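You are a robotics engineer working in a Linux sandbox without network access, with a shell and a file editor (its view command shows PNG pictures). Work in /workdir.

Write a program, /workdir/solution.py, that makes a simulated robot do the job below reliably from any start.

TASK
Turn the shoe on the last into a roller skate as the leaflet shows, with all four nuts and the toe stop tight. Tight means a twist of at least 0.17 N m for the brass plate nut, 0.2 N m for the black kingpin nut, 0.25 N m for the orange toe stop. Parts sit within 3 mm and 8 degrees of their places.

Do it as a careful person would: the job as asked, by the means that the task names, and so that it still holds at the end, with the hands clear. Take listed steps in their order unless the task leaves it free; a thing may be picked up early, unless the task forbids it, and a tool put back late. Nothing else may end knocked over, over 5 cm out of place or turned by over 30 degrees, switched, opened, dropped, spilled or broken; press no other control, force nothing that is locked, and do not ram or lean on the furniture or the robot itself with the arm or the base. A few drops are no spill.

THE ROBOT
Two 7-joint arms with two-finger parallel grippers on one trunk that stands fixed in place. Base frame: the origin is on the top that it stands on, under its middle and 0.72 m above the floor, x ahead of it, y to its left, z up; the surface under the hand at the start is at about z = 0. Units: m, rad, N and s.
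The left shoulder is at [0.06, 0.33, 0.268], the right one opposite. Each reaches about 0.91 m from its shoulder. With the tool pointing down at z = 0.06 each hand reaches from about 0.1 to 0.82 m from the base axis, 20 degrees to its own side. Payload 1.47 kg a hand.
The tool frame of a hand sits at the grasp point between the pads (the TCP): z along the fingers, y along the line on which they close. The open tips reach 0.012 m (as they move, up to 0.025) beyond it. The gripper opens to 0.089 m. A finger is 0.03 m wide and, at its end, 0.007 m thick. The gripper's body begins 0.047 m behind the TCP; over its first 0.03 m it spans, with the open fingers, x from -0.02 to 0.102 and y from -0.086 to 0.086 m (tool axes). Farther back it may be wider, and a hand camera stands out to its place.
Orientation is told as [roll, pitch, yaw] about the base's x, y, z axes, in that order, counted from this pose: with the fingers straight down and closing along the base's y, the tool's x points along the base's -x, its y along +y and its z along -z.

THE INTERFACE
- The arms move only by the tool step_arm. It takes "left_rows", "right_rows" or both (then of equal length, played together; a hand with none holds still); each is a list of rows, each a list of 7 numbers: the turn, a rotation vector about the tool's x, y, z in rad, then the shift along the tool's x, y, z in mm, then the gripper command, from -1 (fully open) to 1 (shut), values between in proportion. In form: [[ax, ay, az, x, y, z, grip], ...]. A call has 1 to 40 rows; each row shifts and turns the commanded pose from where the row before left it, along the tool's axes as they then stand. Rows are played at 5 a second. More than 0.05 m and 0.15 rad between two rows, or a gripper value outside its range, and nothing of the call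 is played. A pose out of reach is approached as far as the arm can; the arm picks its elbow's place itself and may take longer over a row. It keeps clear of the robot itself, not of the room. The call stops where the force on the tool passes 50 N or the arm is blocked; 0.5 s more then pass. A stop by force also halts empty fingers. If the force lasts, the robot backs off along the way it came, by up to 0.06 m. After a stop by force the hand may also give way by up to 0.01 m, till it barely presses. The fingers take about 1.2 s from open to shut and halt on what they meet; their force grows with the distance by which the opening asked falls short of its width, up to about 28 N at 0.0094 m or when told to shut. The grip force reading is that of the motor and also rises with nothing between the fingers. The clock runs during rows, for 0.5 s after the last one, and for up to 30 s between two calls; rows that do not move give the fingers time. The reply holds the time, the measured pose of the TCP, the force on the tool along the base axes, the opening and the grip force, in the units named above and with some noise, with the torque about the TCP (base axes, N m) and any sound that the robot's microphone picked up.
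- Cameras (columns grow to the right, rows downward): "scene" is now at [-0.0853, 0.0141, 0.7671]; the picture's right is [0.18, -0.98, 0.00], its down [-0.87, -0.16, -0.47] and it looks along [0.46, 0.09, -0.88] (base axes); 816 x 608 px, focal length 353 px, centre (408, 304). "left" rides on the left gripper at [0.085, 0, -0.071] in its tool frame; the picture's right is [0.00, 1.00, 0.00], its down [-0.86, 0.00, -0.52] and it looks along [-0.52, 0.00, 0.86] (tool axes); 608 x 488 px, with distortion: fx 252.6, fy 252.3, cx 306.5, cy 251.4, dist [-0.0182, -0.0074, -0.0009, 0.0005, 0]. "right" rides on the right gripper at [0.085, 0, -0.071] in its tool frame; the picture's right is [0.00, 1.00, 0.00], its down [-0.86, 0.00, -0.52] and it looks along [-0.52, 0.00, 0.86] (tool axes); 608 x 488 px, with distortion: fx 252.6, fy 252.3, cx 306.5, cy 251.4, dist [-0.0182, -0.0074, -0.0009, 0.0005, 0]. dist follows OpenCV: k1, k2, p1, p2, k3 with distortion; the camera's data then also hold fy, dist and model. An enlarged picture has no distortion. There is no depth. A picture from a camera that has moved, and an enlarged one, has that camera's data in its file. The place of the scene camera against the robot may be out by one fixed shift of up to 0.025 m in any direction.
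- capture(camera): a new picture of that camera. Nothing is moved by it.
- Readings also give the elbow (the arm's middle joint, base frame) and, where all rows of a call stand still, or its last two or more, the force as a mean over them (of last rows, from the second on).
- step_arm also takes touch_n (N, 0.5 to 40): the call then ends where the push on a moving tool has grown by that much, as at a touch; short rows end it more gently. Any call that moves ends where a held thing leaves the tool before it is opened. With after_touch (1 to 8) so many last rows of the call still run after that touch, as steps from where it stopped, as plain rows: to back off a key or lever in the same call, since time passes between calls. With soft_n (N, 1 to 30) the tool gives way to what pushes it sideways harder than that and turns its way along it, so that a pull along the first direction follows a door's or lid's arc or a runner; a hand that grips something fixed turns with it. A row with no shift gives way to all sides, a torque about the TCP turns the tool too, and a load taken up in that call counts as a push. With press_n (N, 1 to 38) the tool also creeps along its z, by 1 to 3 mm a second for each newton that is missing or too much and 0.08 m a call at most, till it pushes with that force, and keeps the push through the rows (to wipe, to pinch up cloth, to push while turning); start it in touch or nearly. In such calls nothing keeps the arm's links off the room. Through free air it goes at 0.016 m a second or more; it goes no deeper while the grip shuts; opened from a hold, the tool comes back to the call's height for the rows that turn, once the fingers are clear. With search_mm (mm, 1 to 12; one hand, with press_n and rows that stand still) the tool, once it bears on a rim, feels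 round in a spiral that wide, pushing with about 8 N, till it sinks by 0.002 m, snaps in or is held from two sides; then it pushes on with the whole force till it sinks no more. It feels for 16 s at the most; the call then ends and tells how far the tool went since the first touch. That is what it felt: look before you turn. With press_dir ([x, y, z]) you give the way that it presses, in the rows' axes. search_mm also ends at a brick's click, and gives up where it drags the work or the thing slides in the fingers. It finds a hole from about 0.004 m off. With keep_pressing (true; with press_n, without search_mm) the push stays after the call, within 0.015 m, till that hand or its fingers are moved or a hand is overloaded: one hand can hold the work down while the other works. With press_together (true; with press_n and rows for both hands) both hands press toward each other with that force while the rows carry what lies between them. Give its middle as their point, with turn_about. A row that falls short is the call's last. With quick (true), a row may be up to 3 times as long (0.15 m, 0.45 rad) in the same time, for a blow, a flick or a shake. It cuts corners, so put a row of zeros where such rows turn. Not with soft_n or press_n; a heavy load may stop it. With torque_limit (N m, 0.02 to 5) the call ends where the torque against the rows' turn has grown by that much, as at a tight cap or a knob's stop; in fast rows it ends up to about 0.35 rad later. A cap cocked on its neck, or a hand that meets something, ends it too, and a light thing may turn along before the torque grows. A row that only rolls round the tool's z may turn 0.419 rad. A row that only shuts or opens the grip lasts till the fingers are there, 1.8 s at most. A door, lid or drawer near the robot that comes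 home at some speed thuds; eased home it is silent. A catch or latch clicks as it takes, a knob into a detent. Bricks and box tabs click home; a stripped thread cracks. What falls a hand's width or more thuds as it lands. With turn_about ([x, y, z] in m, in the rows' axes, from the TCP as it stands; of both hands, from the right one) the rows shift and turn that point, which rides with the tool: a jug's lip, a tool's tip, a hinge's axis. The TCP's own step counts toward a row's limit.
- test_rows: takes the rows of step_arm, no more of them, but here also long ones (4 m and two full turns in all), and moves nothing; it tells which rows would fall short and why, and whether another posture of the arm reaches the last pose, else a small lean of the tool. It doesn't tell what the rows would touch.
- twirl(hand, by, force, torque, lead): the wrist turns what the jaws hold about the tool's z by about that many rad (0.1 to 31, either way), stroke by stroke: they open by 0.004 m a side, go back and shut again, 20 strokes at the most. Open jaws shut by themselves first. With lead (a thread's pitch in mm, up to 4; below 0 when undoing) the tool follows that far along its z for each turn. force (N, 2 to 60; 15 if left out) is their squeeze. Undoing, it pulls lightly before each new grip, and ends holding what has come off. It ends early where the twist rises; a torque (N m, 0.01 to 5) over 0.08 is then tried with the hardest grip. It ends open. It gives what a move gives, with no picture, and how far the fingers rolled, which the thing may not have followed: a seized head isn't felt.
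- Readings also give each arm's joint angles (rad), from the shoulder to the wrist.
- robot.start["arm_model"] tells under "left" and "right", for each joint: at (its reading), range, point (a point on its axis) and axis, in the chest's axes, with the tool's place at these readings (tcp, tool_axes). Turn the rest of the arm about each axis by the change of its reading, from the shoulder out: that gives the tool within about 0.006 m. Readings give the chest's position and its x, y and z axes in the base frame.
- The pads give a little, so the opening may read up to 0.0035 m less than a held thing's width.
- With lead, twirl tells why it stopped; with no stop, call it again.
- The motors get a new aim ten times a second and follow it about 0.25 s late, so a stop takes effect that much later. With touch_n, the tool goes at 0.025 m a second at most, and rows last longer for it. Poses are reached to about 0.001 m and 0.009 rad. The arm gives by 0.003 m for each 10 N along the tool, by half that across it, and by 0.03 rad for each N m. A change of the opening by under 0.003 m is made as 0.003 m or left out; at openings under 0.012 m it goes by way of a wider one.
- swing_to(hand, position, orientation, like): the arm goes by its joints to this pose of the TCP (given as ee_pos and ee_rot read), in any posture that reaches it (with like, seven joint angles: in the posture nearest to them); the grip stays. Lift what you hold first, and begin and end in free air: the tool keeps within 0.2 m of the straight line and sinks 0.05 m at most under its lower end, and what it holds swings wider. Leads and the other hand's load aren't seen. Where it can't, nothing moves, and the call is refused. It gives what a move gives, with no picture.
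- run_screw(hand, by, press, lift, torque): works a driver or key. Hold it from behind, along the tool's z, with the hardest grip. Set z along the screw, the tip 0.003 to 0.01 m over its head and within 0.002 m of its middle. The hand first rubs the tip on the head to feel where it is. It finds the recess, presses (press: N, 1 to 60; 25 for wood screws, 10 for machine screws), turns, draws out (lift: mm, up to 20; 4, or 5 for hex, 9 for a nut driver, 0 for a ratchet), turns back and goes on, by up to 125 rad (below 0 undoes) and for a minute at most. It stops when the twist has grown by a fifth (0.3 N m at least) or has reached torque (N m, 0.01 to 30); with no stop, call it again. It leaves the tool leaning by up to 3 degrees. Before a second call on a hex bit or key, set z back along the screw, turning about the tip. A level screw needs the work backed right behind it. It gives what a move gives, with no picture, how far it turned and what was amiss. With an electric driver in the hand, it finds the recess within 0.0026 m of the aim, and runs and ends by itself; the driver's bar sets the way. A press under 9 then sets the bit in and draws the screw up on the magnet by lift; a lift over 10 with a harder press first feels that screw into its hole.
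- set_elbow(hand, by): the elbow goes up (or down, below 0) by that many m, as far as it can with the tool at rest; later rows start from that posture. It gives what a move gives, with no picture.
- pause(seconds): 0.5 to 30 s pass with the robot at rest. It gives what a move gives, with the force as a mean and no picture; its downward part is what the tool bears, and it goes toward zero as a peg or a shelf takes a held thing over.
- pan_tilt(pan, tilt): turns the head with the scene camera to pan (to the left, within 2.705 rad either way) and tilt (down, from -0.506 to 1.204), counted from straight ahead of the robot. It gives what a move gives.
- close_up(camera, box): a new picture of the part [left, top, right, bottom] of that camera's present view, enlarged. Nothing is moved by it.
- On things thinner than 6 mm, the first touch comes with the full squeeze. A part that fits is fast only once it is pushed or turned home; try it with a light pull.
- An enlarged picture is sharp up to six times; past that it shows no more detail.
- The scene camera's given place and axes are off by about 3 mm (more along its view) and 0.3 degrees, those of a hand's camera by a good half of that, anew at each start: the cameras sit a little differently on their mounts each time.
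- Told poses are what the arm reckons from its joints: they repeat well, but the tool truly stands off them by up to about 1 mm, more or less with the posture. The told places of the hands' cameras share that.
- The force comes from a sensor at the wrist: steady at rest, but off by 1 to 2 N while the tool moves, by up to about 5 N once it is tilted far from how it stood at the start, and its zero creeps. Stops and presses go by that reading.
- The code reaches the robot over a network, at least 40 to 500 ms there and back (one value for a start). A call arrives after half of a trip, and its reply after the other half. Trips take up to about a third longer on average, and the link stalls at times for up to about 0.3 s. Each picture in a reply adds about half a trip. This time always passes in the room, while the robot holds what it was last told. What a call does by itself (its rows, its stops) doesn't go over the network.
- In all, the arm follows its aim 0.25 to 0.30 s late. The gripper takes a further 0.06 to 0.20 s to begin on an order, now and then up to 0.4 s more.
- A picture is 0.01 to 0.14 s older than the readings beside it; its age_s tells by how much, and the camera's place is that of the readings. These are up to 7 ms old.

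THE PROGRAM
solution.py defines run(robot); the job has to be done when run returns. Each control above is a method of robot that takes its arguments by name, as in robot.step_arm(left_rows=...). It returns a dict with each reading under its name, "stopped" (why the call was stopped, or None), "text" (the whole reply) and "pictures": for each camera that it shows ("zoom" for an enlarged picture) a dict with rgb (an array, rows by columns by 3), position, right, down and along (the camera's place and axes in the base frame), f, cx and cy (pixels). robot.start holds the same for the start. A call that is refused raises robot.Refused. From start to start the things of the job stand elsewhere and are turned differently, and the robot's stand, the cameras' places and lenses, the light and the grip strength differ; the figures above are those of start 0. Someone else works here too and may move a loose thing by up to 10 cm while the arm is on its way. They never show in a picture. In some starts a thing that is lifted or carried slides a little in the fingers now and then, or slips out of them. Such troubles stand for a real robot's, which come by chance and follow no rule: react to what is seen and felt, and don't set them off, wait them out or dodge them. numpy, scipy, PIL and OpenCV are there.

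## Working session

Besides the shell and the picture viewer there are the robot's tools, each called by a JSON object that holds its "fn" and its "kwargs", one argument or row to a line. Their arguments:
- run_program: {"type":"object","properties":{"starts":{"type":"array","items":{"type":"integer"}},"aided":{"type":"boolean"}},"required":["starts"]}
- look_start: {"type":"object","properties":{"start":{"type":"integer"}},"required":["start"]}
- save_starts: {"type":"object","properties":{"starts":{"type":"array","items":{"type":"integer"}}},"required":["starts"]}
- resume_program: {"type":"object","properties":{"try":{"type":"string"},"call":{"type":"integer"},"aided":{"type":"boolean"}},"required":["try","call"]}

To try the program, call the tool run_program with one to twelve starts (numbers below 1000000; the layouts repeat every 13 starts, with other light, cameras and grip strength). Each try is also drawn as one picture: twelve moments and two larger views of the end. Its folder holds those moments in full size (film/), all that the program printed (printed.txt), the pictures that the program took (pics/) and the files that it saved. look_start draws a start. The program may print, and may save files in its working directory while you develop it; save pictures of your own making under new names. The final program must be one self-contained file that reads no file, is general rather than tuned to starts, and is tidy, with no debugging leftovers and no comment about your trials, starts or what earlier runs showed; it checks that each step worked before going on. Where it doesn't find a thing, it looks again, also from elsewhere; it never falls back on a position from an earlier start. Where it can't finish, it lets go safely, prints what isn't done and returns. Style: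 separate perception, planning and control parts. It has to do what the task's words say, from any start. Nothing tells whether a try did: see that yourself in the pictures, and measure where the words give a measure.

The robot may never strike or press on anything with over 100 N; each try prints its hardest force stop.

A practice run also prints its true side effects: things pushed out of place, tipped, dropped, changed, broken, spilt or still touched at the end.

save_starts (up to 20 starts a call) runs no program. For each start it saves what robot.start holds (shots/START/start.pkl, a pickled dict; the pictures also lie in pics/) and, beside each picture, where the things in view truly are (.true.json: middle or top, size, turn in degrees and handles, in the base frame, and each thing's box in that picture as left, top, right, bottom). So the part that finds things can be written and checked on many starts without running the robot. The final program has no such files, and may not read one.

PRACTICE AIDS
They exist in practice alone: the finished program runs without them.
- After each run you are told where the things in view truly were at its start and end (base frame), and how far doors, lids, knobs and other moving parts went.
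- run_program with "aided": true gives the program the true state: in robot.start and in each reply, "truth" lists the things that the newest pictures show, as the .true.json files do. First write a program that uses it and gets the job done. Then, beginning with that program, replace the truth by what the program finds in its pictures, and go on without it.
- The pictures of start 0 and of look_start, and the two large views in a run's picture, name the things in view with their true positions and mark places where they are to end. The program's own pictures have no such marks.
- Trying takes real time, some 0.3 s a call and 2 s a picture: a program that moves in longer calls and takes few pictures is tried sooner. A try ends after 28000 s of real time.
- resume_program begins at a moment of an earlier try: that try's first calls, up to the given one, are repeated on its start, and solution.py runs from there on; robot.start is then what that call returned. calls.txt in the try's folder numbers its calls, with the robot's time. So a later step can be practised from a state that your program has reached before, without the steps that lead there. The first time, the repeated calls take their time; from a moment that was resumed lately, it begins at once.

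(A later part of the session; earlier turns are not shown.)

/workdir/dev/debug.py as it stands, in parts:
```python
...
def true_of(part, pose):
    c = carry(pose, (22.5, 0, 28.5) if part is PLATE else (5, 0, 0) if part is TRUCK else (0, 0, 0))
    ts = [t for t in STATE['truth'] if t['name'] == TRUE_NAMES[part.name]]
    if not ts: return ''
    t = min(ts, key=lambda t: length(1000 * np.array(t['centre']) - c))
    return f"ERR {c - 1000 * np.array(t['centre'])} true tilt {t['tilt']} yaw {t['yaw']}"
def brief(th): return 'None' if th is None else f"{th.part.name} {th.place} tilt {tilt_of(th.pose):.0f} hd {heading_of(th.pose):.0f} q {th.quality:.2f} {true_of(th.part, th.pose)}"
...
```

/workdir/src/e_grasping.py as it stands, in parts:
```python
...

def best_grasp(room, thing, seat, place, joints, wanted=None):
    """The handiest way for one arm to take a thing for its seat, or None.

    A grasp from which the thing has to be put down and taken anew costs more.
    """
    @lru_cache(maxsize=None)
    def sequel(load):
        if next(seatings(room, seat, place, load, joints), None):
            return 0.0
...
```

{"fn": "run_program", "kwargs": {
  "starts": [18,19,21,22,13,14,15,16,17,20,24,25],
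  "aided": true
}}

```text
start 18: the program ran to its end; ended at 282 s after 158 calls; force stops 0; side effects: none; picture: runs/025_start18/film.png
truly, at the start (base frame, m): blue skate plate middle [0.412, 0.053, 0.049], turned 90.0 degrees; red truck cushion middle [0.484, 0.393, 0.011], turned 85.0 degrees; skate truck middle [0.258, -0.171, 0.035], turned -45.0 degrees; white truck cushion middle [0.175, 0.102, 0.017], turned -7.0 degrees; cushion retainer middle [0.287, 0.369, 0.021], turned 90.0 degrees; red truck cushion middle [0.235, 0.478, 0.012], turned -112.0 degrees; skate truck middle [0.355, -0.399, 0.025], turned 92.0 degrees; white truck cushion middle [0.371, 0.258, 0.017], turned -6.0 degrees; cushion retainer middle [0.287, 0.431, 0.021], turned 90.0 degrees; green toe spacer middle [0.378, -0.154, 0.016], turned 128.0 degrees; brass plate nut middle [0.477, 0.074, 0.011], turned -100.0 degrees; black kingpin nut middle [0.264, 0.319, 0.017], turned 77.0 degrees; brass plate nut middle [0.426, 0.456, 0.017], turned 7.0 degrees; black kingpin nut middle [0.431, 0.228, 0.017], turned 18.0 degrees; orange toe stop middle [0.215, -0.321, 0.027], turned 149.0 degrees; skate shoe middle [0.267, 0.05, 0.09], turned 90.0 degrees
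truly, at the end (base frame, m): blue skate plate middle [0.268, 0.057, 0.179], turned 90.0 degrees; red truck cushion middle [0.484, 0.393, 0.011], turned 85.0 degrees; skate truck middle [0.258, -0.171, 0.035], turned -45.0 degrees; white truck cushion middle [0.175, 0.102, 0.017], turned -7.0 degrees; cushion retainer middle [0.287, 0.369, 0.021], turned 90.0 degrees; skate truck middle [0.355, -0.399, 0.025], turned 92.0 degrees; white truck cushion middle [0.371, 0.258, 0.017], turned -6.0 degrees; green toe spacer middle [0.378, -0.154, 0.016], turned 128.0 degrees; brass plate nut middle [0.477, 0.075, 0.011], turned -99.0 degrees; black kingpin nut middle [0.264, 0.319, 0.017], turned 77.0 degrees; brass plate nut middle [0.426, 0.456, 0.017], turned 7.0 degrees; black kingpin nut middle [0.431, 0.228, 0.017], turned 18.0 degrees; orange toe stop middle [0.215, -0.321, 0.027], turned 149.0 degrees
160 plate: the plate left the fingers
end 282.0 cpu 86

start 19: the program ran to its end; ended at 186 s after 115 calls; force stops 0; side effects: none; picture: runs/025_start19/film.png
truly, at the start (base frame, m): blue skate plate middle [0.412, 0.053, 0.049], turned 90.0 degrees; red truck cushion middle [0.385, 0.422, 0.017], turned -156.0 degrees; skate truck middle [0.272, -0.181, 0.038], turned 90.0 degrees; white truck cushion middle [0.458, 0.289, 0.017], turned -169.0 degrees; cushion retainer middle [0.287, 0.369, 0.021], turned 90.0 degrees; red truck cushion middle [0.367, 0.153, 0.017], turned 177.0 degrees; skate truck middle [0.257, -0.403, 0.027], turned 106.0 degrees; white truck cushion middle [0.294, 0.236, 0.017], turned 63.0 degrees; cushion retainer middle [0.287, 0.431, 0.021], turned 90.0 degrees; green toe spacer middle [0.452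, -0.336, 0.016], turned 87.0 degrees; brass plate nut middle [0.384, 0.292, 0.017], turned -60.0 degrees; black kingpin nut middle [0.196, 0.361, 0.017], turned -107.0 degrees; brass plate nut middle [0.428, 0.391, 0.017], turned 164.0 degrees; black kingpin nut middle [0.2, 0.46, 0.017], turned 94.0 degrees; orange toe stop middle [0.388, -0.346, 0.027], turned 109.0 degrees; skate shoe middle [0.267, 0.05, 0.09], turned 90.0 degrees
truly, at the end (base frame, m): blue skate plate middle [0.268, 0.058, 0.179], turned 90.0 degrees; red truck cushion middle [0.385, 0.422, 0.017], turned -156.0 degrees; skate truck middle [0.272, -0.181, 0.038], turned 90.0 degrees; white truck cushion middle [0.458, 0.289, 0.017], turned -169.0 degrees; cushion retainer middle [0.287, 0.369, 0.021], turned 90.0 degrees; red truck cushion middle [0.367, 0.153, 0.017], turned 177.0 degrees; skate truck middle [0.257, -0.403, 0.027], turned 106.0 degrees; white truck cushion middle [0.294, 0.236, 0.017], turned 63.0 degrees; cushion retainer middle [0.287, 0.431, 0.021], turned 90.0 degrees; green toe spacer middle [0.452, -0.336, 0.016], turned 87.0 degrees; brass plate nut middle [0.384, 0.292, 0.017], turned -60.0 degrees; black kingpin nut middle [0.196, 0.361, 0.017], turned -107.0 degrees; brass plate nut middle [0.428, 0.391, 0.017], turned 164.0 degrees; black kingpin nut middle [0.2, 0.46, 0.017], turned 94.0 degrees; orange toe stop middle [0.388, -0.346, 0.027], turned 109.0 degrees
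120 plate: the plate left the fingers
end 186.4 cpu 71

start 21: the program ran to its end; ended at 254 s after 149 calls; force stops 0; side effects: none; picture: runs/025_start21/film.png
truly, at the start (base frame, m): blue skate plate middle [0.412, 0.053, 0.049], turned 90.0 degrees; red truck cushion middle [0.173, -0.043, 0.017], turned 35.0 degrees; skate truck middle [0.327, -0.143, 0.035], turned -105.0 degrees; white truck cushion middle [0.262, 0.304, 0.017], turned 14.0 degrees; cushion retainer middle [0.287, 0.369, 0.021], turned 90.0 degrees; red truck cushion middle [0.248, 0.397, 0.017], turned 76.0 degrees; skate truck middle [0.379, -0.32, 0.035], turned -27.0 degrees; white truck cushion middle [0.222, 0.468, 0.017], turned -151.0 degrees; cushion retainer middle [0.287, 0.431, 0.021], turned 90.0 degrees; green toe spacer middle [0.279, -0.269, 0.016], turned -135.0 degrees; brass plate nut middle [0.451, 0.386, 0.017], turned -73.0 degrees; black kingpin nut middle [0.177, 0.261, 0.017], turned 26.0 degrees; brass plate nut middle [0.176, 0.154, 0.017], turned 12.0 degrees; black kingpin nut middle [0.478, 0.209, 0.012], turned -90.0 degrees; orange toe stop middle [0.241, -0.436, 0.016], turned 135.0 degrees; skate shoe middle [0.267, 0.05, 0.09], turned 90.0 degrees
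truly, at the end (base frame, m): blue skate plate middle [0.267, 0.057, 0.179], turned 90.0 degrees; red truck cushion middle [0.173, -0.043, 0.017], turned 35.0 degrees; skate truck middle [0.327, -0.143, 0.035], turned -105.0 degrees; white truck cushion middle [0.262, 0.304, 0.017], turned 14.0 degrees; cushion retainer middle [0.287, 0.369, 0.021], turned 90.0 degrees; red truck cushion middle [0.248, 0.397, 0.017], turned 76.0 degrees; skate truck middle [0.379, -0.32, 0.035], turned -27.0 degrees; white truck cushion middle [0.222, 0.468, 0.017], turned -151.0 degrees; cushion retainer middle [0.287, 0.431, 0.021], turned 90.0 degrees; green toe spacer middle [0.279, -0.269, 0.016], turned -135.0 degrees; brass plate nut middle [0.451, 0.386, 0.017], turned -73.0 degrees; black kingpin nut middle [0.177, 0.261, 0.017], turned 26.0 degrees; brass plate nut middle [0.176, 0.154, 0.017], turned 12.0 degrees; black kingpin nut middle [0.478, 0.209, 0.012], turned -90.0 degrees; orange toe stop middle [0.241, -0.436, 0.016], turned 135.0 degrees
119 plate: the plate left the fingers
end 253.5 cpu 85

start 22: the program ran to its end; ended at 252 s after 167 calls; force stops 0; side effects: none; picture: runs/025_start22/film.png
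truly, at the start (base frame, m): blue skate plate middle [0.412, 0.053, 0.049], turned 90.0 degrees; red truck cushion middle [0.337, 0.432, 0.017], turned 79.0 degrees; skate truck middle [0.207, -0.207, 0.035], turned -133.0 degrees; white truck cushion middle [0.461, 0.31, 0.017], turned -166.0 degrees; cushion retainer middle [0.287, 0.369, 0.021], turned 90.0 degrees; red truck cushion middle [0.284, 0.305, 0.017], turned -31.0 degrees; skate truck middle [0.316, -0.332, 0.035], turned 1.0 degrees; white truck cushion middle [0.182, 0.231, 0.017], turned -22.0 degrees; cushion retainer middle [0.287, 0.431, 0.021], turned 90.0 degrees; green toe spacer middle [0.241, -0.321, 0.016], turned -156.0 degrees; brass plate nut middle [0.304, 0.232, 0.017], turned 35.0 degrees; black kingpin nut middle [0.211, 0.421, 0.017], turned 61.0 degrees; brass plate nut middle [0.477, 0.141, 0.011], turned -169.0 degrees; black kingpin nut middle [0.216, 0.302, 0.017], turned -97.0 degrees; orange toe stop middle [0.347, -0.161, 0.027], turned 90.0 degrees; skate shoe middle [0.267, 0.05, 0.09], turned 90.0 degrees
truly, at the end (base frame, m): blue skate plate middle [0.268, 0.057, 0.179], turned 90.0 degrees; red truck cushion middle [0.337, 0.432, 0.017], turned 79.0 degrees; skate truck middle [0.207, -0.207, 0.035], turned -133.0 degrees; white truck cushion middle [0.461, 0.31, 0.017], turned -166.0 degrees; cushion retainer middle [0.287, 0.369, 0.021], turned 90.0 degrees; red truck cushion middle [0.284, 0.305, 0.017], turned -31.0 degrees; skate truck middle [0.316, -0.332, 0.035], turned 1.0 degrees; white truck cushion middle [0.182, 0.231, 0.017], turned -22.0 degrees; cushion retainer middle [0.287, 0.431, 0.021], turned 90.0 degrees; green toe spacer middle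 [0.241, -0.321, 0.016], turned -156.0 degrees; brass plate nut middle [0.304, 0.232, 0.017], turned 35.0 degrees; black kingpin nut middle [0.211, 0.421, 0.017], turned 61.0 degrees; brass plate nut middle [0.477, 0.141, 0.011], turned -169.0 degrees; black kingpin nut middle [0.216, 0.302, 0.017], turned -97.0 degrees; orange toe stop middle [0.359, -0.153, 0.027], turned 56.0 degrees
121 plate: the plate left the fingers
184 plate: the plate is no longer where it was seen
end 251.6 cpu 95

start 13: the program ran to its end; ended at 236 s after 183 calls; force stops 0; side effects: none; picture: runs/025_start13/film.png
truly, at the start (base frame, m): blue skate plate middle [0.412, 0.053, 0.049], turned 90.0 degrees; red truck cushion middle [0.221, 0.477, 0.012], turned -29.0 degrees; skate truck middle [0.369, -0.18, 0.035], turned 179.0 degrees; white truck cushion middle [0.347, 0.223, 0.017], turned -102.0 degrees; cushion retainer middle [0.287, 0.369, 0.021], turned 90.0 degrees; red truck cushion middle [0.346, 0.457, 0.017], turned 14.0 degrees; skate truck middle [0.438, -0.351, 0.033], turned -87.0 degrees; white truck cushion middle [0.36, 0.132, 0.017], turned -119.0 degrees; cushion retainer middle [0.287, 0.431, 0.021], turned 90.0 degrees; green toe spacer middle [0.454, -0.178, 0.016], turned 37.0 degrees; brass plate nut middle [0.221, 0.366, 0.017], turned -152.0 degrees; black kingpin nut middle [0.285, 0.313, 0.017], turned -151.0 degrees; brass plate nut middle [0.175, 0.22, 0.017], turned -104.0 degrees; black kingpin nut middle [0.28, 0.228, 0.017], turned -38.0 degrees; orange toe stop middle [0.24, -0.265, 0.027], turned 165.0 degrees; skate shoe middle [0.267, 0.05, 0.09], turned 90.0 degrees
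truly, at the end (base frame, m): blue skate plate middle [0.268, 0.057, 0.179], turned 90.0 degrees; red truck cushion middle [0.221, 0.477, 0.012], turned -29.0 degrees; skate truck middle [0.369, -0.18, 0.035], turned 179.0 degrees; white truck cushion middle [0.347, 0.223, 0.017], turned -102.0 degrees; cushion retainer middle [0.287, 0.369, 0.021], turned 90.0 degrees; red truck cushion middle [0.346, 0.457, 0.017], turned 14.0 degrees; skate truck middle [0.438, -0.351, 0.033], turned -87.0 degrees; white truck cushion middle [0.36, 0.132, 0.017], turned -119.0 degrees; cushion retainer middle [0.287, 0.431, 0.021], turned 90.0 degrees; green toe spacer middle [0.454, -0.178, 0.016], turned 37.0 degrees; brass plate nut middle [0.221, 0.366, 0.017], turned -152.0 degrees; black kingpin nut middle [0.285, 0.313, 0.017], turned -151.0 degrees; brass plate nut middle [0.175, 0.22, 0.017], turned -104.0 degrees; black kingpin nut middle [0.28, 0.228, 0.017], turned -38.0 degrees; orange toe stop middle [0.24, -0.265, 0.027], turned 165.0 degrees
175 plate: the plate left the fingers
end 235.5 cpu 94

start 14: the program ran to its end; ended at 258 s after 147 calls; force stops 0; side effects: none; picture: runs/025_start14/film.png
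truly, at the start (base frame, m): blue skate plate middle [0.412, 0.053, 0.049], turned 90.0 degrees; red truck cushion middle [0.332, 0.435, 0.017], turned -45.0 degrees; skate truck middle [0.201, -0.2, 0.035], turned 10.0 degrees; white truck cushion middle [0.474, 0.014, 0.012], turned -125.0 degrees; cushion retainer middle [0.287, 0.369, 0.021], turned 90.0 degrees; red truck cushion middle [0.477, 0.36, 0.011], turned 82.0 degrees; skate truck middle [0.269, -0.357, 0.038], turned -65.0 degrees; white truck cushion middle [0.181, 0.292, 0.017], turned 139.0 degrees; cushion retainer middle [0.287, 0.431, 0.021], turned 90.0 degrees; green toe spacer middle [0.455, -0.201, 0.016], turned 135.0 degrees; brass plate nut middle [0.36, 0.18, 0.017], turned -64.0 degrees; black kingpin nut middle [0.474, 0.238, 0.013], turned 90.0 degrees; brass plate nut middle [0.364, 0.297, 0.017], turned -96.0 degrees; black kingpin nut middle [0.18, 0.238, 0.017], turned -19.0 degrees; orange toe stop middle [0.388, -0.34, 0.027], turned -66.0 degrees; skate shoe middle [0.267, 0.05, 0.09], turned 90.0 degrees
truly, at the end (base frame, m): blue skate plate middle [0.268, 0.057, 0.179], turned 90.0 degrees; red truck cushion middle [0.332, 0.435, 0.017], turned -45.0 degrees; skate truck middle [0.201, -0.2, 0.035], turned 10.0 degrees; white truck cushion middle [0.474, 0.014, 0.012], turned -125.0 degrees; cushion retainer middle [0.287, 0.369, 0.021], turned 90.0 degrees; red truck cushion middle [0.477, 0.36, 0.011], turned 82.0 degrees; skate truck middle [0.269, -0.357, 0.038], turned -65.0 degrees; white truck cushion middle [0.181, 0.292, 0.017], turned 139.0 degrees; cushion retainer middle [0.287, 0.431, 0.021], turned 90.0 degrees; green toe spacer middle [0.455,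 -0.201, 0.016], turned 135.0 degrees; brass plate nut middle [0.36, 0.18, 0.017], turned -64.0 degrees; black kingpin nut middle [0.474, 0.238, 0.013], turned 90.0 degrees; brass plate nut middle [0.364, 0.297, 0.017], turned -96.0 degrees; black kingpin nut middle [0.18, 0.238, 0.017], turned -19.0 degrees; orange toe stop middle [0.388, -0.34, 0.027], turned -66.0 degrees
187 plate: the plate left the fingers
end 257.9 cpu 81

start 15: the program ran to its end; ended at 260 s after 157 calls; force stops 0; side effects: none; picture: runs/025_start15/film.png
truly, at the start (base frame, m): blue skate plate middle [0.412, 0.053, 0.049], turned 90.0 degrees; red truck cushion middle [0.203, 0.292, 0.017], turned 139.0 degrees; skate truck middle [0.272, -0.181, 0.038], turned 90.0 degrees; white truck cushion middle [0.459, 0.281, 0.017], turned 137.0 degrees; cushion retainer middle [0.287, 0.369, 0.021], turned 90.0 degrees; red truck cushion middle [0.24, 0.396, 0.017], turned 64.0 degrees; skate truck middle [0.298, -0.359, 0.034], turned 91.0 degrees; white truck cushion middle [0.332, 0.369, 0.017], turned 19.0 degrees; cushion retainer middle [0.287, 0.431, 0.021], turned 90.0 degrees; green toe spacer middle [0.184, -0.127, 0.016], turned 84.0 degrees; brass plate nut middle [0.364, 0.484, 0.01], turned 179.0 degrees; black kingpin nut middle [0.385, 0.23, 0.017], turned 37.0 degrees; brass plate nut middle [0.431, 0.406, 0.017], turned -152.0 degrees; black kingpin nut middle [0.442, 0.349, 0.017], turned -121.0 degrees; orange toe stop middle [0.42, -0.362, 0.027], turned -30.0 degrees; skate shoe middle [0.267, 0.05, 0.09], turned 90.0 degrees
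truly, at the end (base frame, m): blue skate plate middle [0.267, 0.057, 0.179], turned 90.0 degrees; red truck cushion middle [0.203, 0.292, 0.017], turned 139.0 degrees; skate truck middle [0.272, -0.181, 0.038], turned 90.0 degrees; white truck cushion middle [0.459, 0.281, 0.017], turned 137.0 degrees; cushion retainer middle [0.287, 0.369, 0.021], turned 90.0 degrees; red truck cushion middle [0.24, 0.396, 0.017], turned 64.0 degrees; skate truck middle [0.298, -0.359, 0.034], turned 91.0 degrees; white truck cushion middle [0.332, 0.369, 0.017], turned 19.0 degrees; cushion retainer middle [0.287, 0.431, 0.021], turned 90.0 degrees; green toe spacer middle [0.184, -0.127, 0.016], turned 84.0 degrees; brass plate nut middle [0.364, 0.484, 0.01], turned 179.0 degrees; black kingpin nut middle [0.385, 0.23, 0.017], turned 37.0 degrees; brass plate nut middle [0.431, 0.406, 0.017], turned -152.0 degrees; black kingpin nut middle [0.442, 0.349, 0.017], turned -121.0 degrees; orange toe stop middle [0.42, -0.362, 0.027], turned -30.0 degrees
113 plate: the plate left the fingers
end 260.0 cpu 85

start 16: the program ran to its end; ended at 202 s after 119 calls; force stops 0; side effects: none; picture: runs/025_start16/film.png
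truly, at the start (base frame, m): blue skate plate middle [0.412, 0.053, 0.049], turned 90.0 degrees; red truck cushion middle [0.231, 0.384, 0.017], turned 168.0 degrees; skate truck middle [0.314, -0.264, 0.035], turned 11.0 degrees; white truck cushion middle [0.415, 0.449, 0.017], turned -154.0 degrees; cushion retainer middle [0.287, 0.369, 0.021], turned 90.0 degrees; red truck cushion middle [0.464, 0.175, 0.017], turned -41.0 degrees; skate truck middle [0.222, -0.313, 0.035], turned 174.0 degrees; white truck cushion middle [0.434, 0.226, 0.017], turned -105.0 degrees; cushion retainer middle [0.287, 0.431, 0.021], turned 90.0 degrees; green toe spacer middle [0.211, -0.216, 0.016], turned -35.0 degrees; brass plate nut middle [0.36, 0.347, 0.017], turned 76.0 degrees; black kingpin nut middle [0.176, 0.311, 0.017], turned -5.0 degrees; brass plate nut middle [0.463, -0.033, 0.017], turned -171.0 degrees; black kingpin nut middle [0.402, 0.372, 0.017], turned -161.0 degrees; orange toe stop middle [0.296, -0.156, 0.027], turned 86.0 degrees; skate shoe middle [0.267, 0.05, 0.09], turned 90.0 degrees
truly, at the end (base frame, m): blue skate plate middle [0.267, 0.058, 0.179], turned 90.0 degrees; red truck cushion middle [0.231, 0.384, 0.017], turned 168.0 degrees; skate truck middle [0.314, -0.264, 0.035], turned 11.0 degrees; white truck cushion middle [0.415, 0.449, 0.017], turned -154.0 degrees; cushion retainer middle [0.287, 0.369, 0.021], turned 90.0 degrees; red truck cushion middle [0.464, 0.175, 0.017], turned -41.0 degrees; skate truck middle [0.222, -0.313, 0.035], turned 174.0 degrees; white truck cushion middle [0.434, 0.226, 0.017], turned -105.0 degrees; cushion retainer middle [0.287, 0.431, 0.021], turned 90.0 degrees; green toe spacer middle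 [0.211, -0.216, 0.016], turned -35.0 degrees; brass plate nut middle [0.36, 0.347, 0.017], turned 76.0 degrees; black kingpin nut middle [0.176, 0.311, 0.017], turned -5.0 degrees; brass plate nut middle [0.463, -0.033, 0.017], turned -171.0 degrees; black kingpin nut middle [0.402, 0.372, 0.017], turned -161.0 degrees; orange toe stop middle [0.296, -0.156, 0.027], turned 86.0 degrees
132 plate: the plate left the fingers
end 202.1 cpu 72

start 17: the program ran to its end; ended at 300 s after 167 calls; force stops 0; side effects: none; picture: runs/025_start17/film.png
truly, at the start (base frame, m): blue skate plate middle [0.412, 0.053, 0.049], turned 90.0 degrees; red truck cushion middle [0.364, 0.195, 0.017], turned -160.0 degrees; skate truck middle [0.205, -0.18, 0.035], turned 139.0 degrees; white truck cushion middle [0.331, 0.3, 0.017], turned -46.0 degrees; cushion retainer middle [0.287, 0.369, 0.021], turned 90.0 degrees; red truck cushion middle [0.463, 0.16, 0.017], turned -174.0 degrees; skate truck middle [0.335, -0.381, 0.031], turned 117.0 degrees; white truck cushion middle [0.213, 0.251, 0.017], turned 51.0 degrees; cushion retainer middle [0.287, 0.431, 0.021], turned 90.0 degrees; green toe spacer middle [0.303, -0.241, 0.016], turned 133.0 degrees; brass plate nut middle [0.183, 0.322, 0.017], turned 24.0 degrees; black kingpin nut middle [0.373, 0.401, 0.017], turned 7.0 degrees; brass plate nut middle [0.228, 0.307, 0.017], turned 118.0 degrees; black kingpin nut middle [0.396, 0.468, 0.017], turned -110.0 degrees; orange toe stop middle [0.442, -0.287, 0.027], turned 62.0 degrees; skate shoe middle [0.267, 0.05, 0.09], turned 90.0 degrees
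truly, at the end (base frame, m): blue skate plate middle [0.267, 0.058, 0.179], turned 90.0 degrees; red truck cushion middle [0.364, 0.195, 0.017], turned -160.0 degrees; skate truck middle [0.205, -0.18, 0.035], turned 139.0 degrees; white truck cushion middle [0.331, 0.3, 0.017], turned -46.0 degrees; cushion retainer middle [0.287, 0.369, 0.021], turned 90.0 degrees; red truck cushion middle [0.463, 0.16, 0.017], turned -174.0 degrees; skate truck middle [0.335, -0.381, 0.031], turned 117.0 degrees; white truck cushion middle [0.213, 0.251, 0.017], turned 51.0 degrees; cushion retainer middle [0.287, 0.431, 0.021], turned 90.0 degrees; green toe spacer middle [0.303, -0.241, 0.016], turned 133.0 degrees; brass plate nut middle [0.183, 0.322, 0.017], turned 24.0 degrees; black kingpin nut middle [0.373, 0.401, 0.017], turned 7.0 degrees; brass plate nut middle [0.228, 0.307, 0.017], turned 118.0 degrees; black kingpin nut middle [0.396, 0.468, 0.017], turned -110.0 degrees; orange toe stop middle [0.442, -0.287, 0.027], turned 62.0 degrees
150 plate: the plate left the fingers
227 plate: the plate is no longer where it was seen
end 299.7 cpu 99

start 20: the program ran to its end; ended at 561 s after 356 calls; force stops 0; side effects: none; picture: runs/025_start20/film.png
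truly, at the start (base frame, m): blue skate plate middle [0.412, 0.053, 0.049], turned 90.0 degrees; red truck cushion middle [0.407, 0.468, 0.017], turned 80.0 degrees; skate truck middle [0.23, -0.335, 0.036], turned -93.0 degrees; white truck cushion middle [0.403, 0.27, 0.017], turned -134.0 degrees; cushion retainer middle [0.287, 0.369, 0.021], turned 90.0 degrees; red truck cushion middle [0.241, 0.434, 0.017], turned 77.0 degrees; skate truck middle [0.4, -0.377, 0.032], turned 112.0 degrees; white truck cushion middle [0.198, 0.277, 0.017], turned 29.0 degrees; cushion retainer middle [0.287, 0.431, 0.021], turned 90.0 degrees; green toe spacer middle [0.308, -0.141, 0.016], turned 101.0 degrees; brass plate nut middle [0.456, 0.18, 0.017], turned 92.0 degrees; black kingpin nut middle [0.458, 0.413, 0.017], turned -122.0 degrees; brass plate nut middle [0.172, 0.195, 0.017], turned -104.0 degrees; black kingpin nut middle [0.315, 0.266, 0.017], turned -126.0 degrees; orange toe stop middle [0.381, -0.236, 0.027], turned 118.0 degrees; skate shoe middle [0.267, 0.05, 0.09], turned 90.0 degrees
truly, at the end (base frame, m): blue skate plate middle [0.461, 0.045, 0.021], turned 90.0 degrees; red truck cushion middle [0.407, 0.468, 0.017], turned 80.0 degrees; skate truck middle [0.23, -0.335, 0.036], turned -93.0 degrees; white truck cushion middle [0.403, 0.27, 0.017], turned -134.0 degrees; cushion retainer middle [0.287, 0.369, 0.021], turned 90.0 degrees; red truck cushion middle [0.241, 0.434, 0.017], turned 77.0 degrees; skate truck middle [0.4, -0.377, 0.032], turned 113.0 degrees; white truck cushion middle [0.198, 0.277, 0.017], turned 29.0 degrees; cushion retainer middle [0.287, 0.431, 0.021], turned 90.0 degrees; green toe spacer middle [0.308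, -0.141, 0.016], turned 101.0 degrees; brass plate nut middle [0.456, 0.18, 0.017], turned 92.0 degrees; black kingpin nut middle [0.458, 0.413, 0.017], turned -122.0 degrees; brass plate nut middle [0.172, 0.195, 0.017], turned -104.0 degrees; black kingpin nut middle [0.315, 0.266, 0.017], turned -126.0 degrees; orange toe stop middle [0.381, -0.236, 0.027], turned 118.0 degrees; skate board middle [0.317, 0.05, 0.018], turned 90.0 degrees
112 plate: the plate left the fingers
316 plate: the plate does not come to lie the right way up
502 plate: the plate does not come to lie the right way up
561 plate: the plate left the fingers
t', 2700): raise TimeoutError('dev time limit')
                                              ^^^^^^^^^^^^^^^^^^^^^^^^^^^^^^^^^^^^
TimeoutError: dev time limit

end 560.7 cpu 190

start 24: the program ran to its end; ended at 193 s after 119 calls; force stops 0; side effects: none; picture: runs/025_start24/film.png
truly, at the start (base frame, m): blue skate plate middle [0.412, 0.003, 0.049], turned 90.0 degrees; red truck cushion middle [0.196, 0.307, 0.017], turned 35.0 degrees; skate truck middle [0.217, -0.189, 0.035], turned -88.0 degrees; white truck cushion middle [0.275, 0.438, 0.011], turned 0.0 degrees; cushion retainer middle [0.287, 0.319, 0.021], turned 90.0 degrees; red truck cushion middle [0.456, 0.272, 0.017], turned 19.0 degrees; skate truck middle [0.284, -0.284, 0.035], turned -75.0 degrees; white truck cushion middle [0.341, 0.192, 0.017], turned 145.0 degrees; cushion retainer middle [0.287, 0.381, 0.021], turned 90.0 degrees; green toe spacer middle [0.452, -0.367, 0.016], turned 43.0 degrees; brass plate nut middle [0.205, 0.246, 0.017], turned -174.0 degrees; black kingpin nut middle [0.353, 0.238, 0.017], turned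 141.0 degrees; brass plate nut middle [0.195, 0.204, 0.017], turned 168.0 degrees; black kingpin nut middle [0.284, 0.188, 0.017], turned -131.0 degrees; orange toe stop middle [0.381, -0.419, 0.027], turned -99.0 degrees; skate shoe middle [0.267, 0.0, 0.09], turned 90.0 degrees
truly, at the end (base frame, m): blue skate plate middle [0.267, 0.008, 0.179], turned 90.0 degrees; red truck cushion middle [0.196, 0.307, 0.017], turned 35.0 degrees; skate truck middle [0.217, -0.189, 0.035], turned -88.0 degrees; white truck cushion middle [0.275, 0.438, 0.011], turned 0.0 degrees; cushion retainer middle [0.287, 0.319, 0.021], turned 90.0 degrees; red truck cushion middle [0.456, 0.272, 0.017], turned 19.0 degrees; skate truck middle [0.284, -0.284, 0.035], turned -75.0 degrees; white truck cushion middle [0.341, 0.192, 0.017], turned 145.0 degrees; cushion retainer middle [0.287, 0.381, 0.021], turned 90.0 degrees; green toe spacer middle [0.452, -0.367, 0.016], turned 43.0 degrees; brass plate nut middle [0.205, 0.246, 0.017], turned -174.0 degrees; black kingpin nut middle [0.353, 0.238, 0.017], turned 141.0 degrees; brass plate nut middle [0.195, 0.204, 0.017], turned 168.0 degrees; black kingpin nut middle [0.284, 0.188, 0.017], turned -131.0 degrees; orange toe stop middle [0.381, -0.419, 0.027], turned -99.0 degrees
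128 plate: the plate left the fingers
end 192.8 cpu 74

start 25: the program ran to its end; ended at 203 s after 131 calls; force stops 0; side effects: none; picture: runs/025_start25/film.png
truly, at the start (base frame, m): blue skate plate middle [0.412, 0.053, 0.049], turned 90.0 degrees; red truck cushion middle [0.36, 0.029, 0.017], turned -32.0 degrees; skate truck middle [0.222, -0.208, 0.035], turned -125.0 degrees; white truck cushion middle [0.464, 0.433, 0.017], turned -76.0 degrees; cushion retainer middle [0.287, 0.369, 0.021], turned 90.0 degrees; red truck cushion middle [0.253, 0.248, 0.017], turned 138.0 degrees; skate truck middle [0.415, -0.395, 0.025], turned 90.0 degrees; white truck cushion middle [0.197, 0.323, 0.017], turned -169.0 degrees; cushion retainer middle [0.287, 0.431, 0.021], turned 90.0 degrees; green toe spacer middle [0.465, -0.089, 0.016], turned 48.0 degrees; brass plate nut middle [0.22, 0.443, 0.017], turned -48.0 degrees; black kingpin nut middle [0.35, 0.414, 0.017], turned -87.0 degrees; brass plate nut middle [0.371, 0.315, 0.017], turned -81.0 degrees; black kingpin nut middle [0.199, 0.236, 0.017], turned -132.0 degrees; orange toe stop middle [0.461, -0.261, 0.027], turned -93.0 degrees; skate shoe middle [0.267, 0.05, 0.09], turned 90.0 degrees
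truly, at the end (base frame, m): blue skate plate middle [0.268, 0.057, 0.179], turned 90.0 degrees; red truck cushion middle [0.36, 0.029, 0.017], turned -32.0 degrees; skate truck middle [0.222, -0.208, 0.035], turned -125.0 degrees; white truck cushion middle [0.464, 0.433, 0.017], turned -76.0 degrees; cushion retainer middle [0.287, 0.369, 0.021], turned 90.0 degrees; red truck cushion middle [0.253, 0.248, 0.017], turned 138.0 degrees; skate truck middle [0.415, -0.395, 0.025], turned 90.0 degrees; white truck cushion middle [0.197, 0.323, 0.017], turned -169.0 degrees; cushion retainer middle [0.287, 0.431, 0.021], turned 90.0 degrees; green toe spacer middle [0.465, -0.089, 0.016], turned 48.0 degrees; brass plate nut middle [0.22, 0.443, 0.017], turned -48.0 degrees; black kingpin nut middle [0.35, 0.414, 0.017], turned -87.0 degrees; brass plate nut middle [0.371, 0.315, 0.017], turned -81.0 degrees; black kingpin nut middle [0.199, 0.236, 0.017], turned -132.0 degrees; orange toe stop middle [0.461, -0.261, 0.027], turned -93.0 degrees
133 plate: the plate left the fingers
end 203.4 cpu 78
```

```bash
cd /workdir; for n in 20 17 22 18 15 21; do echo == $n; awk '/FORCED DROP/{f=1} f' runs/025_start$n/log.txt | grep -E "##|best_grasp|x2 -> plate|identify 1.*x1 -> plate|find_in_hand|touch" | grep -v "x1 -> plate.*q 0.[0-9]*.*XX" | awk '{k=$3 $4 $5; if ($3=="identify" && last=="identify") next; last=$3; print}' | sed 's/cpu.*//; s/ true tilt/ tt/; s/identify 1 at.*->//; s/ Tz.*//; s/best_grasp//' | cut -c1-120 | head -$([ $n = 20 ] && echo 28 || echo 14); done
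```

```text
== 20
[78 108] ## FORCED DROP new 0.47 [343.9  27.6 228. ]
[81 112] ## plate: the plate left the fingers
[88 120]  plate [366.1  25.2  32.9] tilt 107 hd 88 q 0.63 ERR [ 0.1 -2.5  1.3] tt 108 yaw 88.0 
[92 134]  R plate c 13.2 at [379.3  40.4  62.3] tilt 17 lean 90 held [14.   3.  32.4] op 18 
[92 134]  L plate c 13.6 at [379.3  40.4  62.3] tilt 17 lean 90 held [-14.   -3.   32.4] op 18 
[95 143]  plate [366.1  26.8  31.9] tilt 107 hd 88 q 0.61 ERR [ 0.2 -0.8  0.4] tt 108 yaw 88.0 
[95 143]  R plate c 13.1 at [379.2  40.3  61.9] tilt 17 lean 90 held [14.   3.  32.4] op 18 
[107 163]   . step_ r 6 tou4 [424.8  35.4  71.8] [18.  0. 90.] F [ 0.1  0.  -1.7]
[112 167]  plate [416.7  21.2  41.5] tilt 118 hd 90 q 0.65 ERR [-0.2 -1.2  1.2] tt 119 yaw 90.0 
[112 167]  R plate c 14.2 at [434.5  35.3  68.7] tilt 28 lean 90 held [14.   3.  32.4] op 18 
[112 167]  L plate c 14.4 at [434.5  35.3  68.7] tilt 28 lean 90 held [-14.   -3.   32.4] op 18 
[114 174]  plate [416.7  21.4  41.7] tilt 118 hd 90 q 0.62 ERR [-0.2 -1.   1.4] tt 119 yaw 90.0 
[114 174]  R plate c 13.9 at [434.3  35.5  69. ] tilt 28 lean 90 held [14.   3.  32.4] op 18 
[125 193]   . step_ r 6 tou4 [425.   35.5  72.3] [18.  0. 90.] F [ 0.5  0.2 -2.2]
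[130 197]  plate [416.6  21.2  41.7] tilt 118 hd 90 q 0.64 ERR [-0.2 -1.3  1.3] tt 119 yaw 90.0 
[130 197]  R plate c 14.2 at [434.5  35.3  68.9] tilt 28 lean 90 held [14.   3.  32.4] op 18 
[130 197]  L plate c 14.4 at [434.5  35.3  68.9] tilt 28 lean 90 held [-14.   -3.   32.4] op 18 
[132 204]  plate [416.6  21.5  41.6] tilt 118 hd 90 q 0.62 ERR [-0.2 -1.   1.3] tt 119 yaw 90.0 
[132 204]  R plate c 14.0 at [434.4  35.5  68.8] tilt 28 lean 90 held [14.   3.  32.4] op 18 
[143 224]   . step_ r 6 tou4 [424.7  35.8  72.8] [18.  0. 90.] F [ 0.6  0.4 -2.2]
[148 228]  plate [416.5  21.6  41.9] tilt 118 hd 90 q 0.64 ERR [ 0.7 -0.9  1.5] tt 119 yaw 90.0 
[148 228]  R plate c 14.2 at [434.3  35.7  69.1] tilt 28 lean 90 held [14.   3.  32.4] op 18 
[148 228]  L plate c 14.4 at [434.3  35.7  69.1] tilt 28 lean 90 held [-14.   -3.   32.4] op 18 
[150 234]  plate [416.5  21.7  41.6] tilt 118 hd 90 q 0.61 ERR [ 0.7 -0.8  1.3] tt 119 yaw 90.0 
[150 234]  R plate c 13.9 at [434.2  35.8  68.8] tilt 28 lean 90 held [14.   3.  32.4] op 18 
[161 253]   . step_ r 6 tou4 [424.7  35.7  72.3] [18.  0. 90.] F [-0.1  0.2 -1.3]
[166 257]  plate [416.7  21.5  41.8] tilt 118 hd 90 q 0.65 ERR [-0.  -1.1  1.4] tt 119 yaw 90.0 
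[166 257]  R plate c 14.1 at [434.5  35.5  69. ] tilt 28 lean 90 held [14.   3.  32.4] op 18 
== 17
[90 145] ## FORCED DROP new 0.42 [351.4  26.4 228.3]
[93 150] ## plate: the plate left the fingers
[100 160]  plate [348.   24.1  20.9] tilt 28 hd 83 q 0.60 ERR [-1.  -1.3  1.1] tt 29 yaw 83.0 
[109 181]  R plate c 10.3 at [380.4  78.7  67.2] tilt 28 lean 0 held [ 0.  58.  52.5] op 20 
[109 181]  L plate c 10.4 at [380.4  78.7  67.2] tilt 28 lean 0 held [  0.  -58.   52.5] op 20 
[112 193]  plate [348.9  24.3  20.6] tilt 29 hd 83 q 0.71 ERR [ 0.1 -0.9  0.6] tt 29 yaw 83.0 
[112 193]  R plate c 10.0 at [380.7  79.   66.6] tilt 29 lean 0 held [ 0.  58.  52.5] op 20 
[126 223]   . step_ r 6 tou4 [412.2  79.7  74.3] [   0.    0. -180.] F [-0.2  0.1 -1.8]
[133 227] ## plate: the plate is no longer where it was seen
[140 246]  plate [421.2  22.2  21.1] tilt 0 hd 98 q 0.96 ERR [-1.1 -1.5  0.6] tt 0 yaw 98.0 
[147 257]  R plate c 0.2 at [420.1  36.   45.8] tilt 0 lean 0 held [-14.    0.   24.6] op 52 
[150 266]  plate [422.1  22.1  21.2] tilt 0 hd 98 q 0.92 ERR [-0.2 -1.7  0.7] tt 0 yaw 98.0 
[150 266]  R plate c 0.0 at [420.1  35.9  45.8] tilt 0 lean 0 held [-14.    0.   24.6] op 52 
[161 286] find_in_hand plate was [-13.9   0.   24.9] now [-13.7   0.   25. ] change [ 0.2  0.  -0.1] [-0.   0.1  0. ] q 
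== 22
[87 118] ## FORCED DROP old [ 282.9 -134.5  285.6]
[89 121] ## plate: the plate left the fingers
[96 130]  plate [319.4 -96.4  19.7] tilt 23 hd 60 q 0.72 ERR [-0.7 -0.9  1.1] tt 24 yaw 60.0 
[106 146]  R plate c 10.0 at [366.7 -58.4  67.2] tilt 24 lean 0 held [ 0.  58.  52.5] op 20 
[106 146]  L plate c 10.3 at [366.7 -58.4  67.2] tilt 24 lean 0 held [ 0.  58.  52.5] op 20 
[109 155]  plate [318.9 -96.8  19.4] tilt 25 hd 60 q 0.69 ERR [-0.5 -1.4  0.3] tt 24 yaw 60.0 
[109 155]  R plate c 9.8 at [367.1 -57.9  67.1] tilt 25 lean 0 held [ 0.  58.  52.5] op 20 
[123 180]   . step_ r 6 tou4 [413.   78.9  86.2] [   0.   -0. -180.] F [ 0.1 -0.1 -2. ]
[131 184] ## plate: the plate is no longer where it was seen
[138 200]  plate [428.   22.7  21.1] tilt 0 hd 103 q 0.95 ERR [-1.  -0.4  0.6] tt 0 yaw 103.0 
[147 214]  R plate c 0.2 at [425.4  35.8  45.8] tilt 0 lean 0 held [-14.    0.   24.6] op 52 
[150 222]  plate [428.3  22.   21.2] tilt 0 hd 103 q 0.93 ERR [-0.5 -1.2  0.7] tt 0 yaw 103.0 
[150 222]  R plate c 0.0 at [425.3  35.6  45.8] tilt 0 lean 0 held [-14.    0.   24.6] op 52 
[161 240] find_in_hand plate was [-14.1   0.   25.5] now [-14.    0.   25.3] change [0.1 0.  0.2] [ 0.2  0.2 -0.1] q 0.7
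== 18
[96 157] ## FORCED DROP old [300.1  91.1 278.9]
[98 160] ## plate: the plate left the fingers
[105 171]  plate [360.4  71.6  32.9] tilt 106 hd 79 q 0.68 ERR [0.6 2.5 2.3] tt 106 yaw 79.0 
[109 179]  L plate c 14.3 at [377.8  98.8  63. ] tilt 21 lean 90 held [-23.5  -3.   39. ] op 18 
[109 179]  R plate c 14.8 at [377.8  98.8  63. ] tilt 21 lean 90 held [-23.5  -3.   39. ] op 18 
[112 188]  plate [360.4  70.   32.1] tilt 106 hd 79 q 0.61 ERR [0.6 0.7 1.2] tt 106 yaw 79.0 
[112 188]  L plate c 13.9 at [377.3  94.2  62.4] tilt 16 lean 90 held [-27.   -3.   32.4] op 18 
[114 194]  plate [360.4  69.6  32.7] tilt 106 hd 79 q 0.63 ERR [0.7 0.3 1.8] tt 106 yaw 79.0 
[114 194]  L plate c 14.0 at [377.3  94.   62.9] tilt 16 lean 90 held [-27.   -3.   32.4] op 18 
[129 225]   . step_ l 6 tou4 [434.6  40.6  58.7] [48. -0. 90.] F [ 0.1  0.2 -1.9]
[134 231]  plate [419.3  69.1  21.2] tilt 0 hd -90 q 0.92 ERR [0.4 0.7 0.8] tt 0 yaw -90.0 
[134 231]  L plate c 0.3 at [419.4  55.2  45.9] tilt 0 lean 0 held [-14.    0.   24.6] op 52 
[137 240]  plate [419.1  69.3  21.3] tilt 0 hd -90 q 0.90 ERR [0.2 0.9 0.9] tt 0 yaw -90.0 
[137 240]  L plate c 0.0 at [419.1  55.4  45.9] tilt 0 lean 0 held [-14.    0.   24.6] op 52 
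== 15
[79 110] ## FORCED DROP new 0.52 [335.9  29.1 227.6]
[82 113] ## plate: the plate left the fingers
[89 122]  plate [353.9  45.5  34.1] tilt 107 hd 101 q 0.70 ERR [ 0.1 -2.2  2.1] tt 108 yaw 102.0 
[95 130]  R plate c 14.6 at [363.4  57.3  61.8] tilt 23 lean 90 held [16.1  3.  28.4] op 18 
[95 130]  L plate c 15.0 at [363.4  57.3  61.8] tilt 23 lean 90 held [-16.1  -3.   28.4] op 18 
[98 140]  plate [353.   47.4  31.9] tilt 107 hd 102 q 0.68 ERR [-1.  -0.1  0.4] tt 108 yaw 102.0 
[98 140]  R plate c 14.5 at [363.4  57.9  61.2] tilt 23 lean 90 held [16.1  3.  28.4] op 18 
[117 176]  plate [400.9  20.2  42.3] tilt 118 hd 88 q 0.80 ERR [-1.2 -0.1  2. ] tt 119 yaw 88.0 
[117 176]  R plate c 14.1 at [419.4  33.2  69.5] tilt 28 lean 90 held [14.   3.  32.4] op 18 
[117 176]  L plate c 14.4 at [419.4  33.2  69.5] tilt 28 lean 90 held [-14.   -3.   32.4] op 18 
[119 183]  plate [400.8  20.7  41.8] tilt 118 hd 88 q 0.72 ERR [-1.1  0.1  1.4] tt 119 yaw 88.0 
[119 183]  R plate c 14.0 at [419.2  34.   69. ] tilt 28 lean 90 held [14.   3.  32.4] op 18 
[131 209]   . step_ r 6 tou4 [432.9  52.8  58.1] [-48.   0. -90.] F [-0.8  0.7 -1.7]
[136 215]  plate [417.5  67.6  21.3] tilt 0 hd -90 q 0.97 ERR [-0.7  1.2  0.8] tt 0 yaw -90.0 
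== 21
[77 116] ## FORCED DROP old [ 283.4 -102.   280.3]
[79 119] ## plate: the plate left the fingers
[97 149]  plate [348.8 -81.4  48.8] tilt 126 hd -105 q 0.63 ERR [-0.7 -0.1 -0.9] tt 126 yaw 75.0 
[97 149]  R plate c 14.9 at [367.7 -95.1  75.4] tilt 38 lean 90 held [-14.    3.   32.4] op 18 
[97 149]  L plate c 15.1 at [367.7 -95.1  75.4] tilt 38 lean 90 held [14.  -3.  32.4] op 18 
[100 159]  plate [ 337.4 -124.2   59.7] tilt 125 hd 75 q 0.57 ERR [-0.8 -0.6  0.2] tt 126 yaw 75.0 
[100 159]  R plate c 14.7 at [ 363.2 -111.4   80.2] tilt 38 lean 90 held [14.   3.  32.4] op 18 
[119 194]   . step_ r 6 tou4 [389.8 277.5  51.4] [ -48.   -0. -150.] F [ 0.9  0.  -1.2]
[125 203]  plate [387.8 303.1  11.1] tilt 0 hd -150 q 0.95 ERR [-0.7  1.   0.7] tt 0 yaw -151.0 
[128 203]  L plate c 1.0 at [375.8 296.2  35.8] tilt 0 lean 0 held [-14.    0.   24.6] op 52 
[131 215]  plate [388.  303.2  11.3] tilt 0 hd -150 q 0.93 ERR [-0.5  1.1  0.9] tt 0 yaw -151.0 
[131 215]  L plate c 0.7 at [375.9 296.3  36. ] tilt 0 lean 0 held [-14.    0.   24.6] op 52 
[142 238] find_in_hand plate was [-14.    0.   24.9] now [-14.9  -0.   25.4] change [-0.8  0.  -0.4] [ 0.  -0.2  0.2] q 
[144 245]   . step_ l 10 tou4 [266.7  49.4 176.1] [  0.  -0. -90.] F [ 0.3 -0.3 -1.9]
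```

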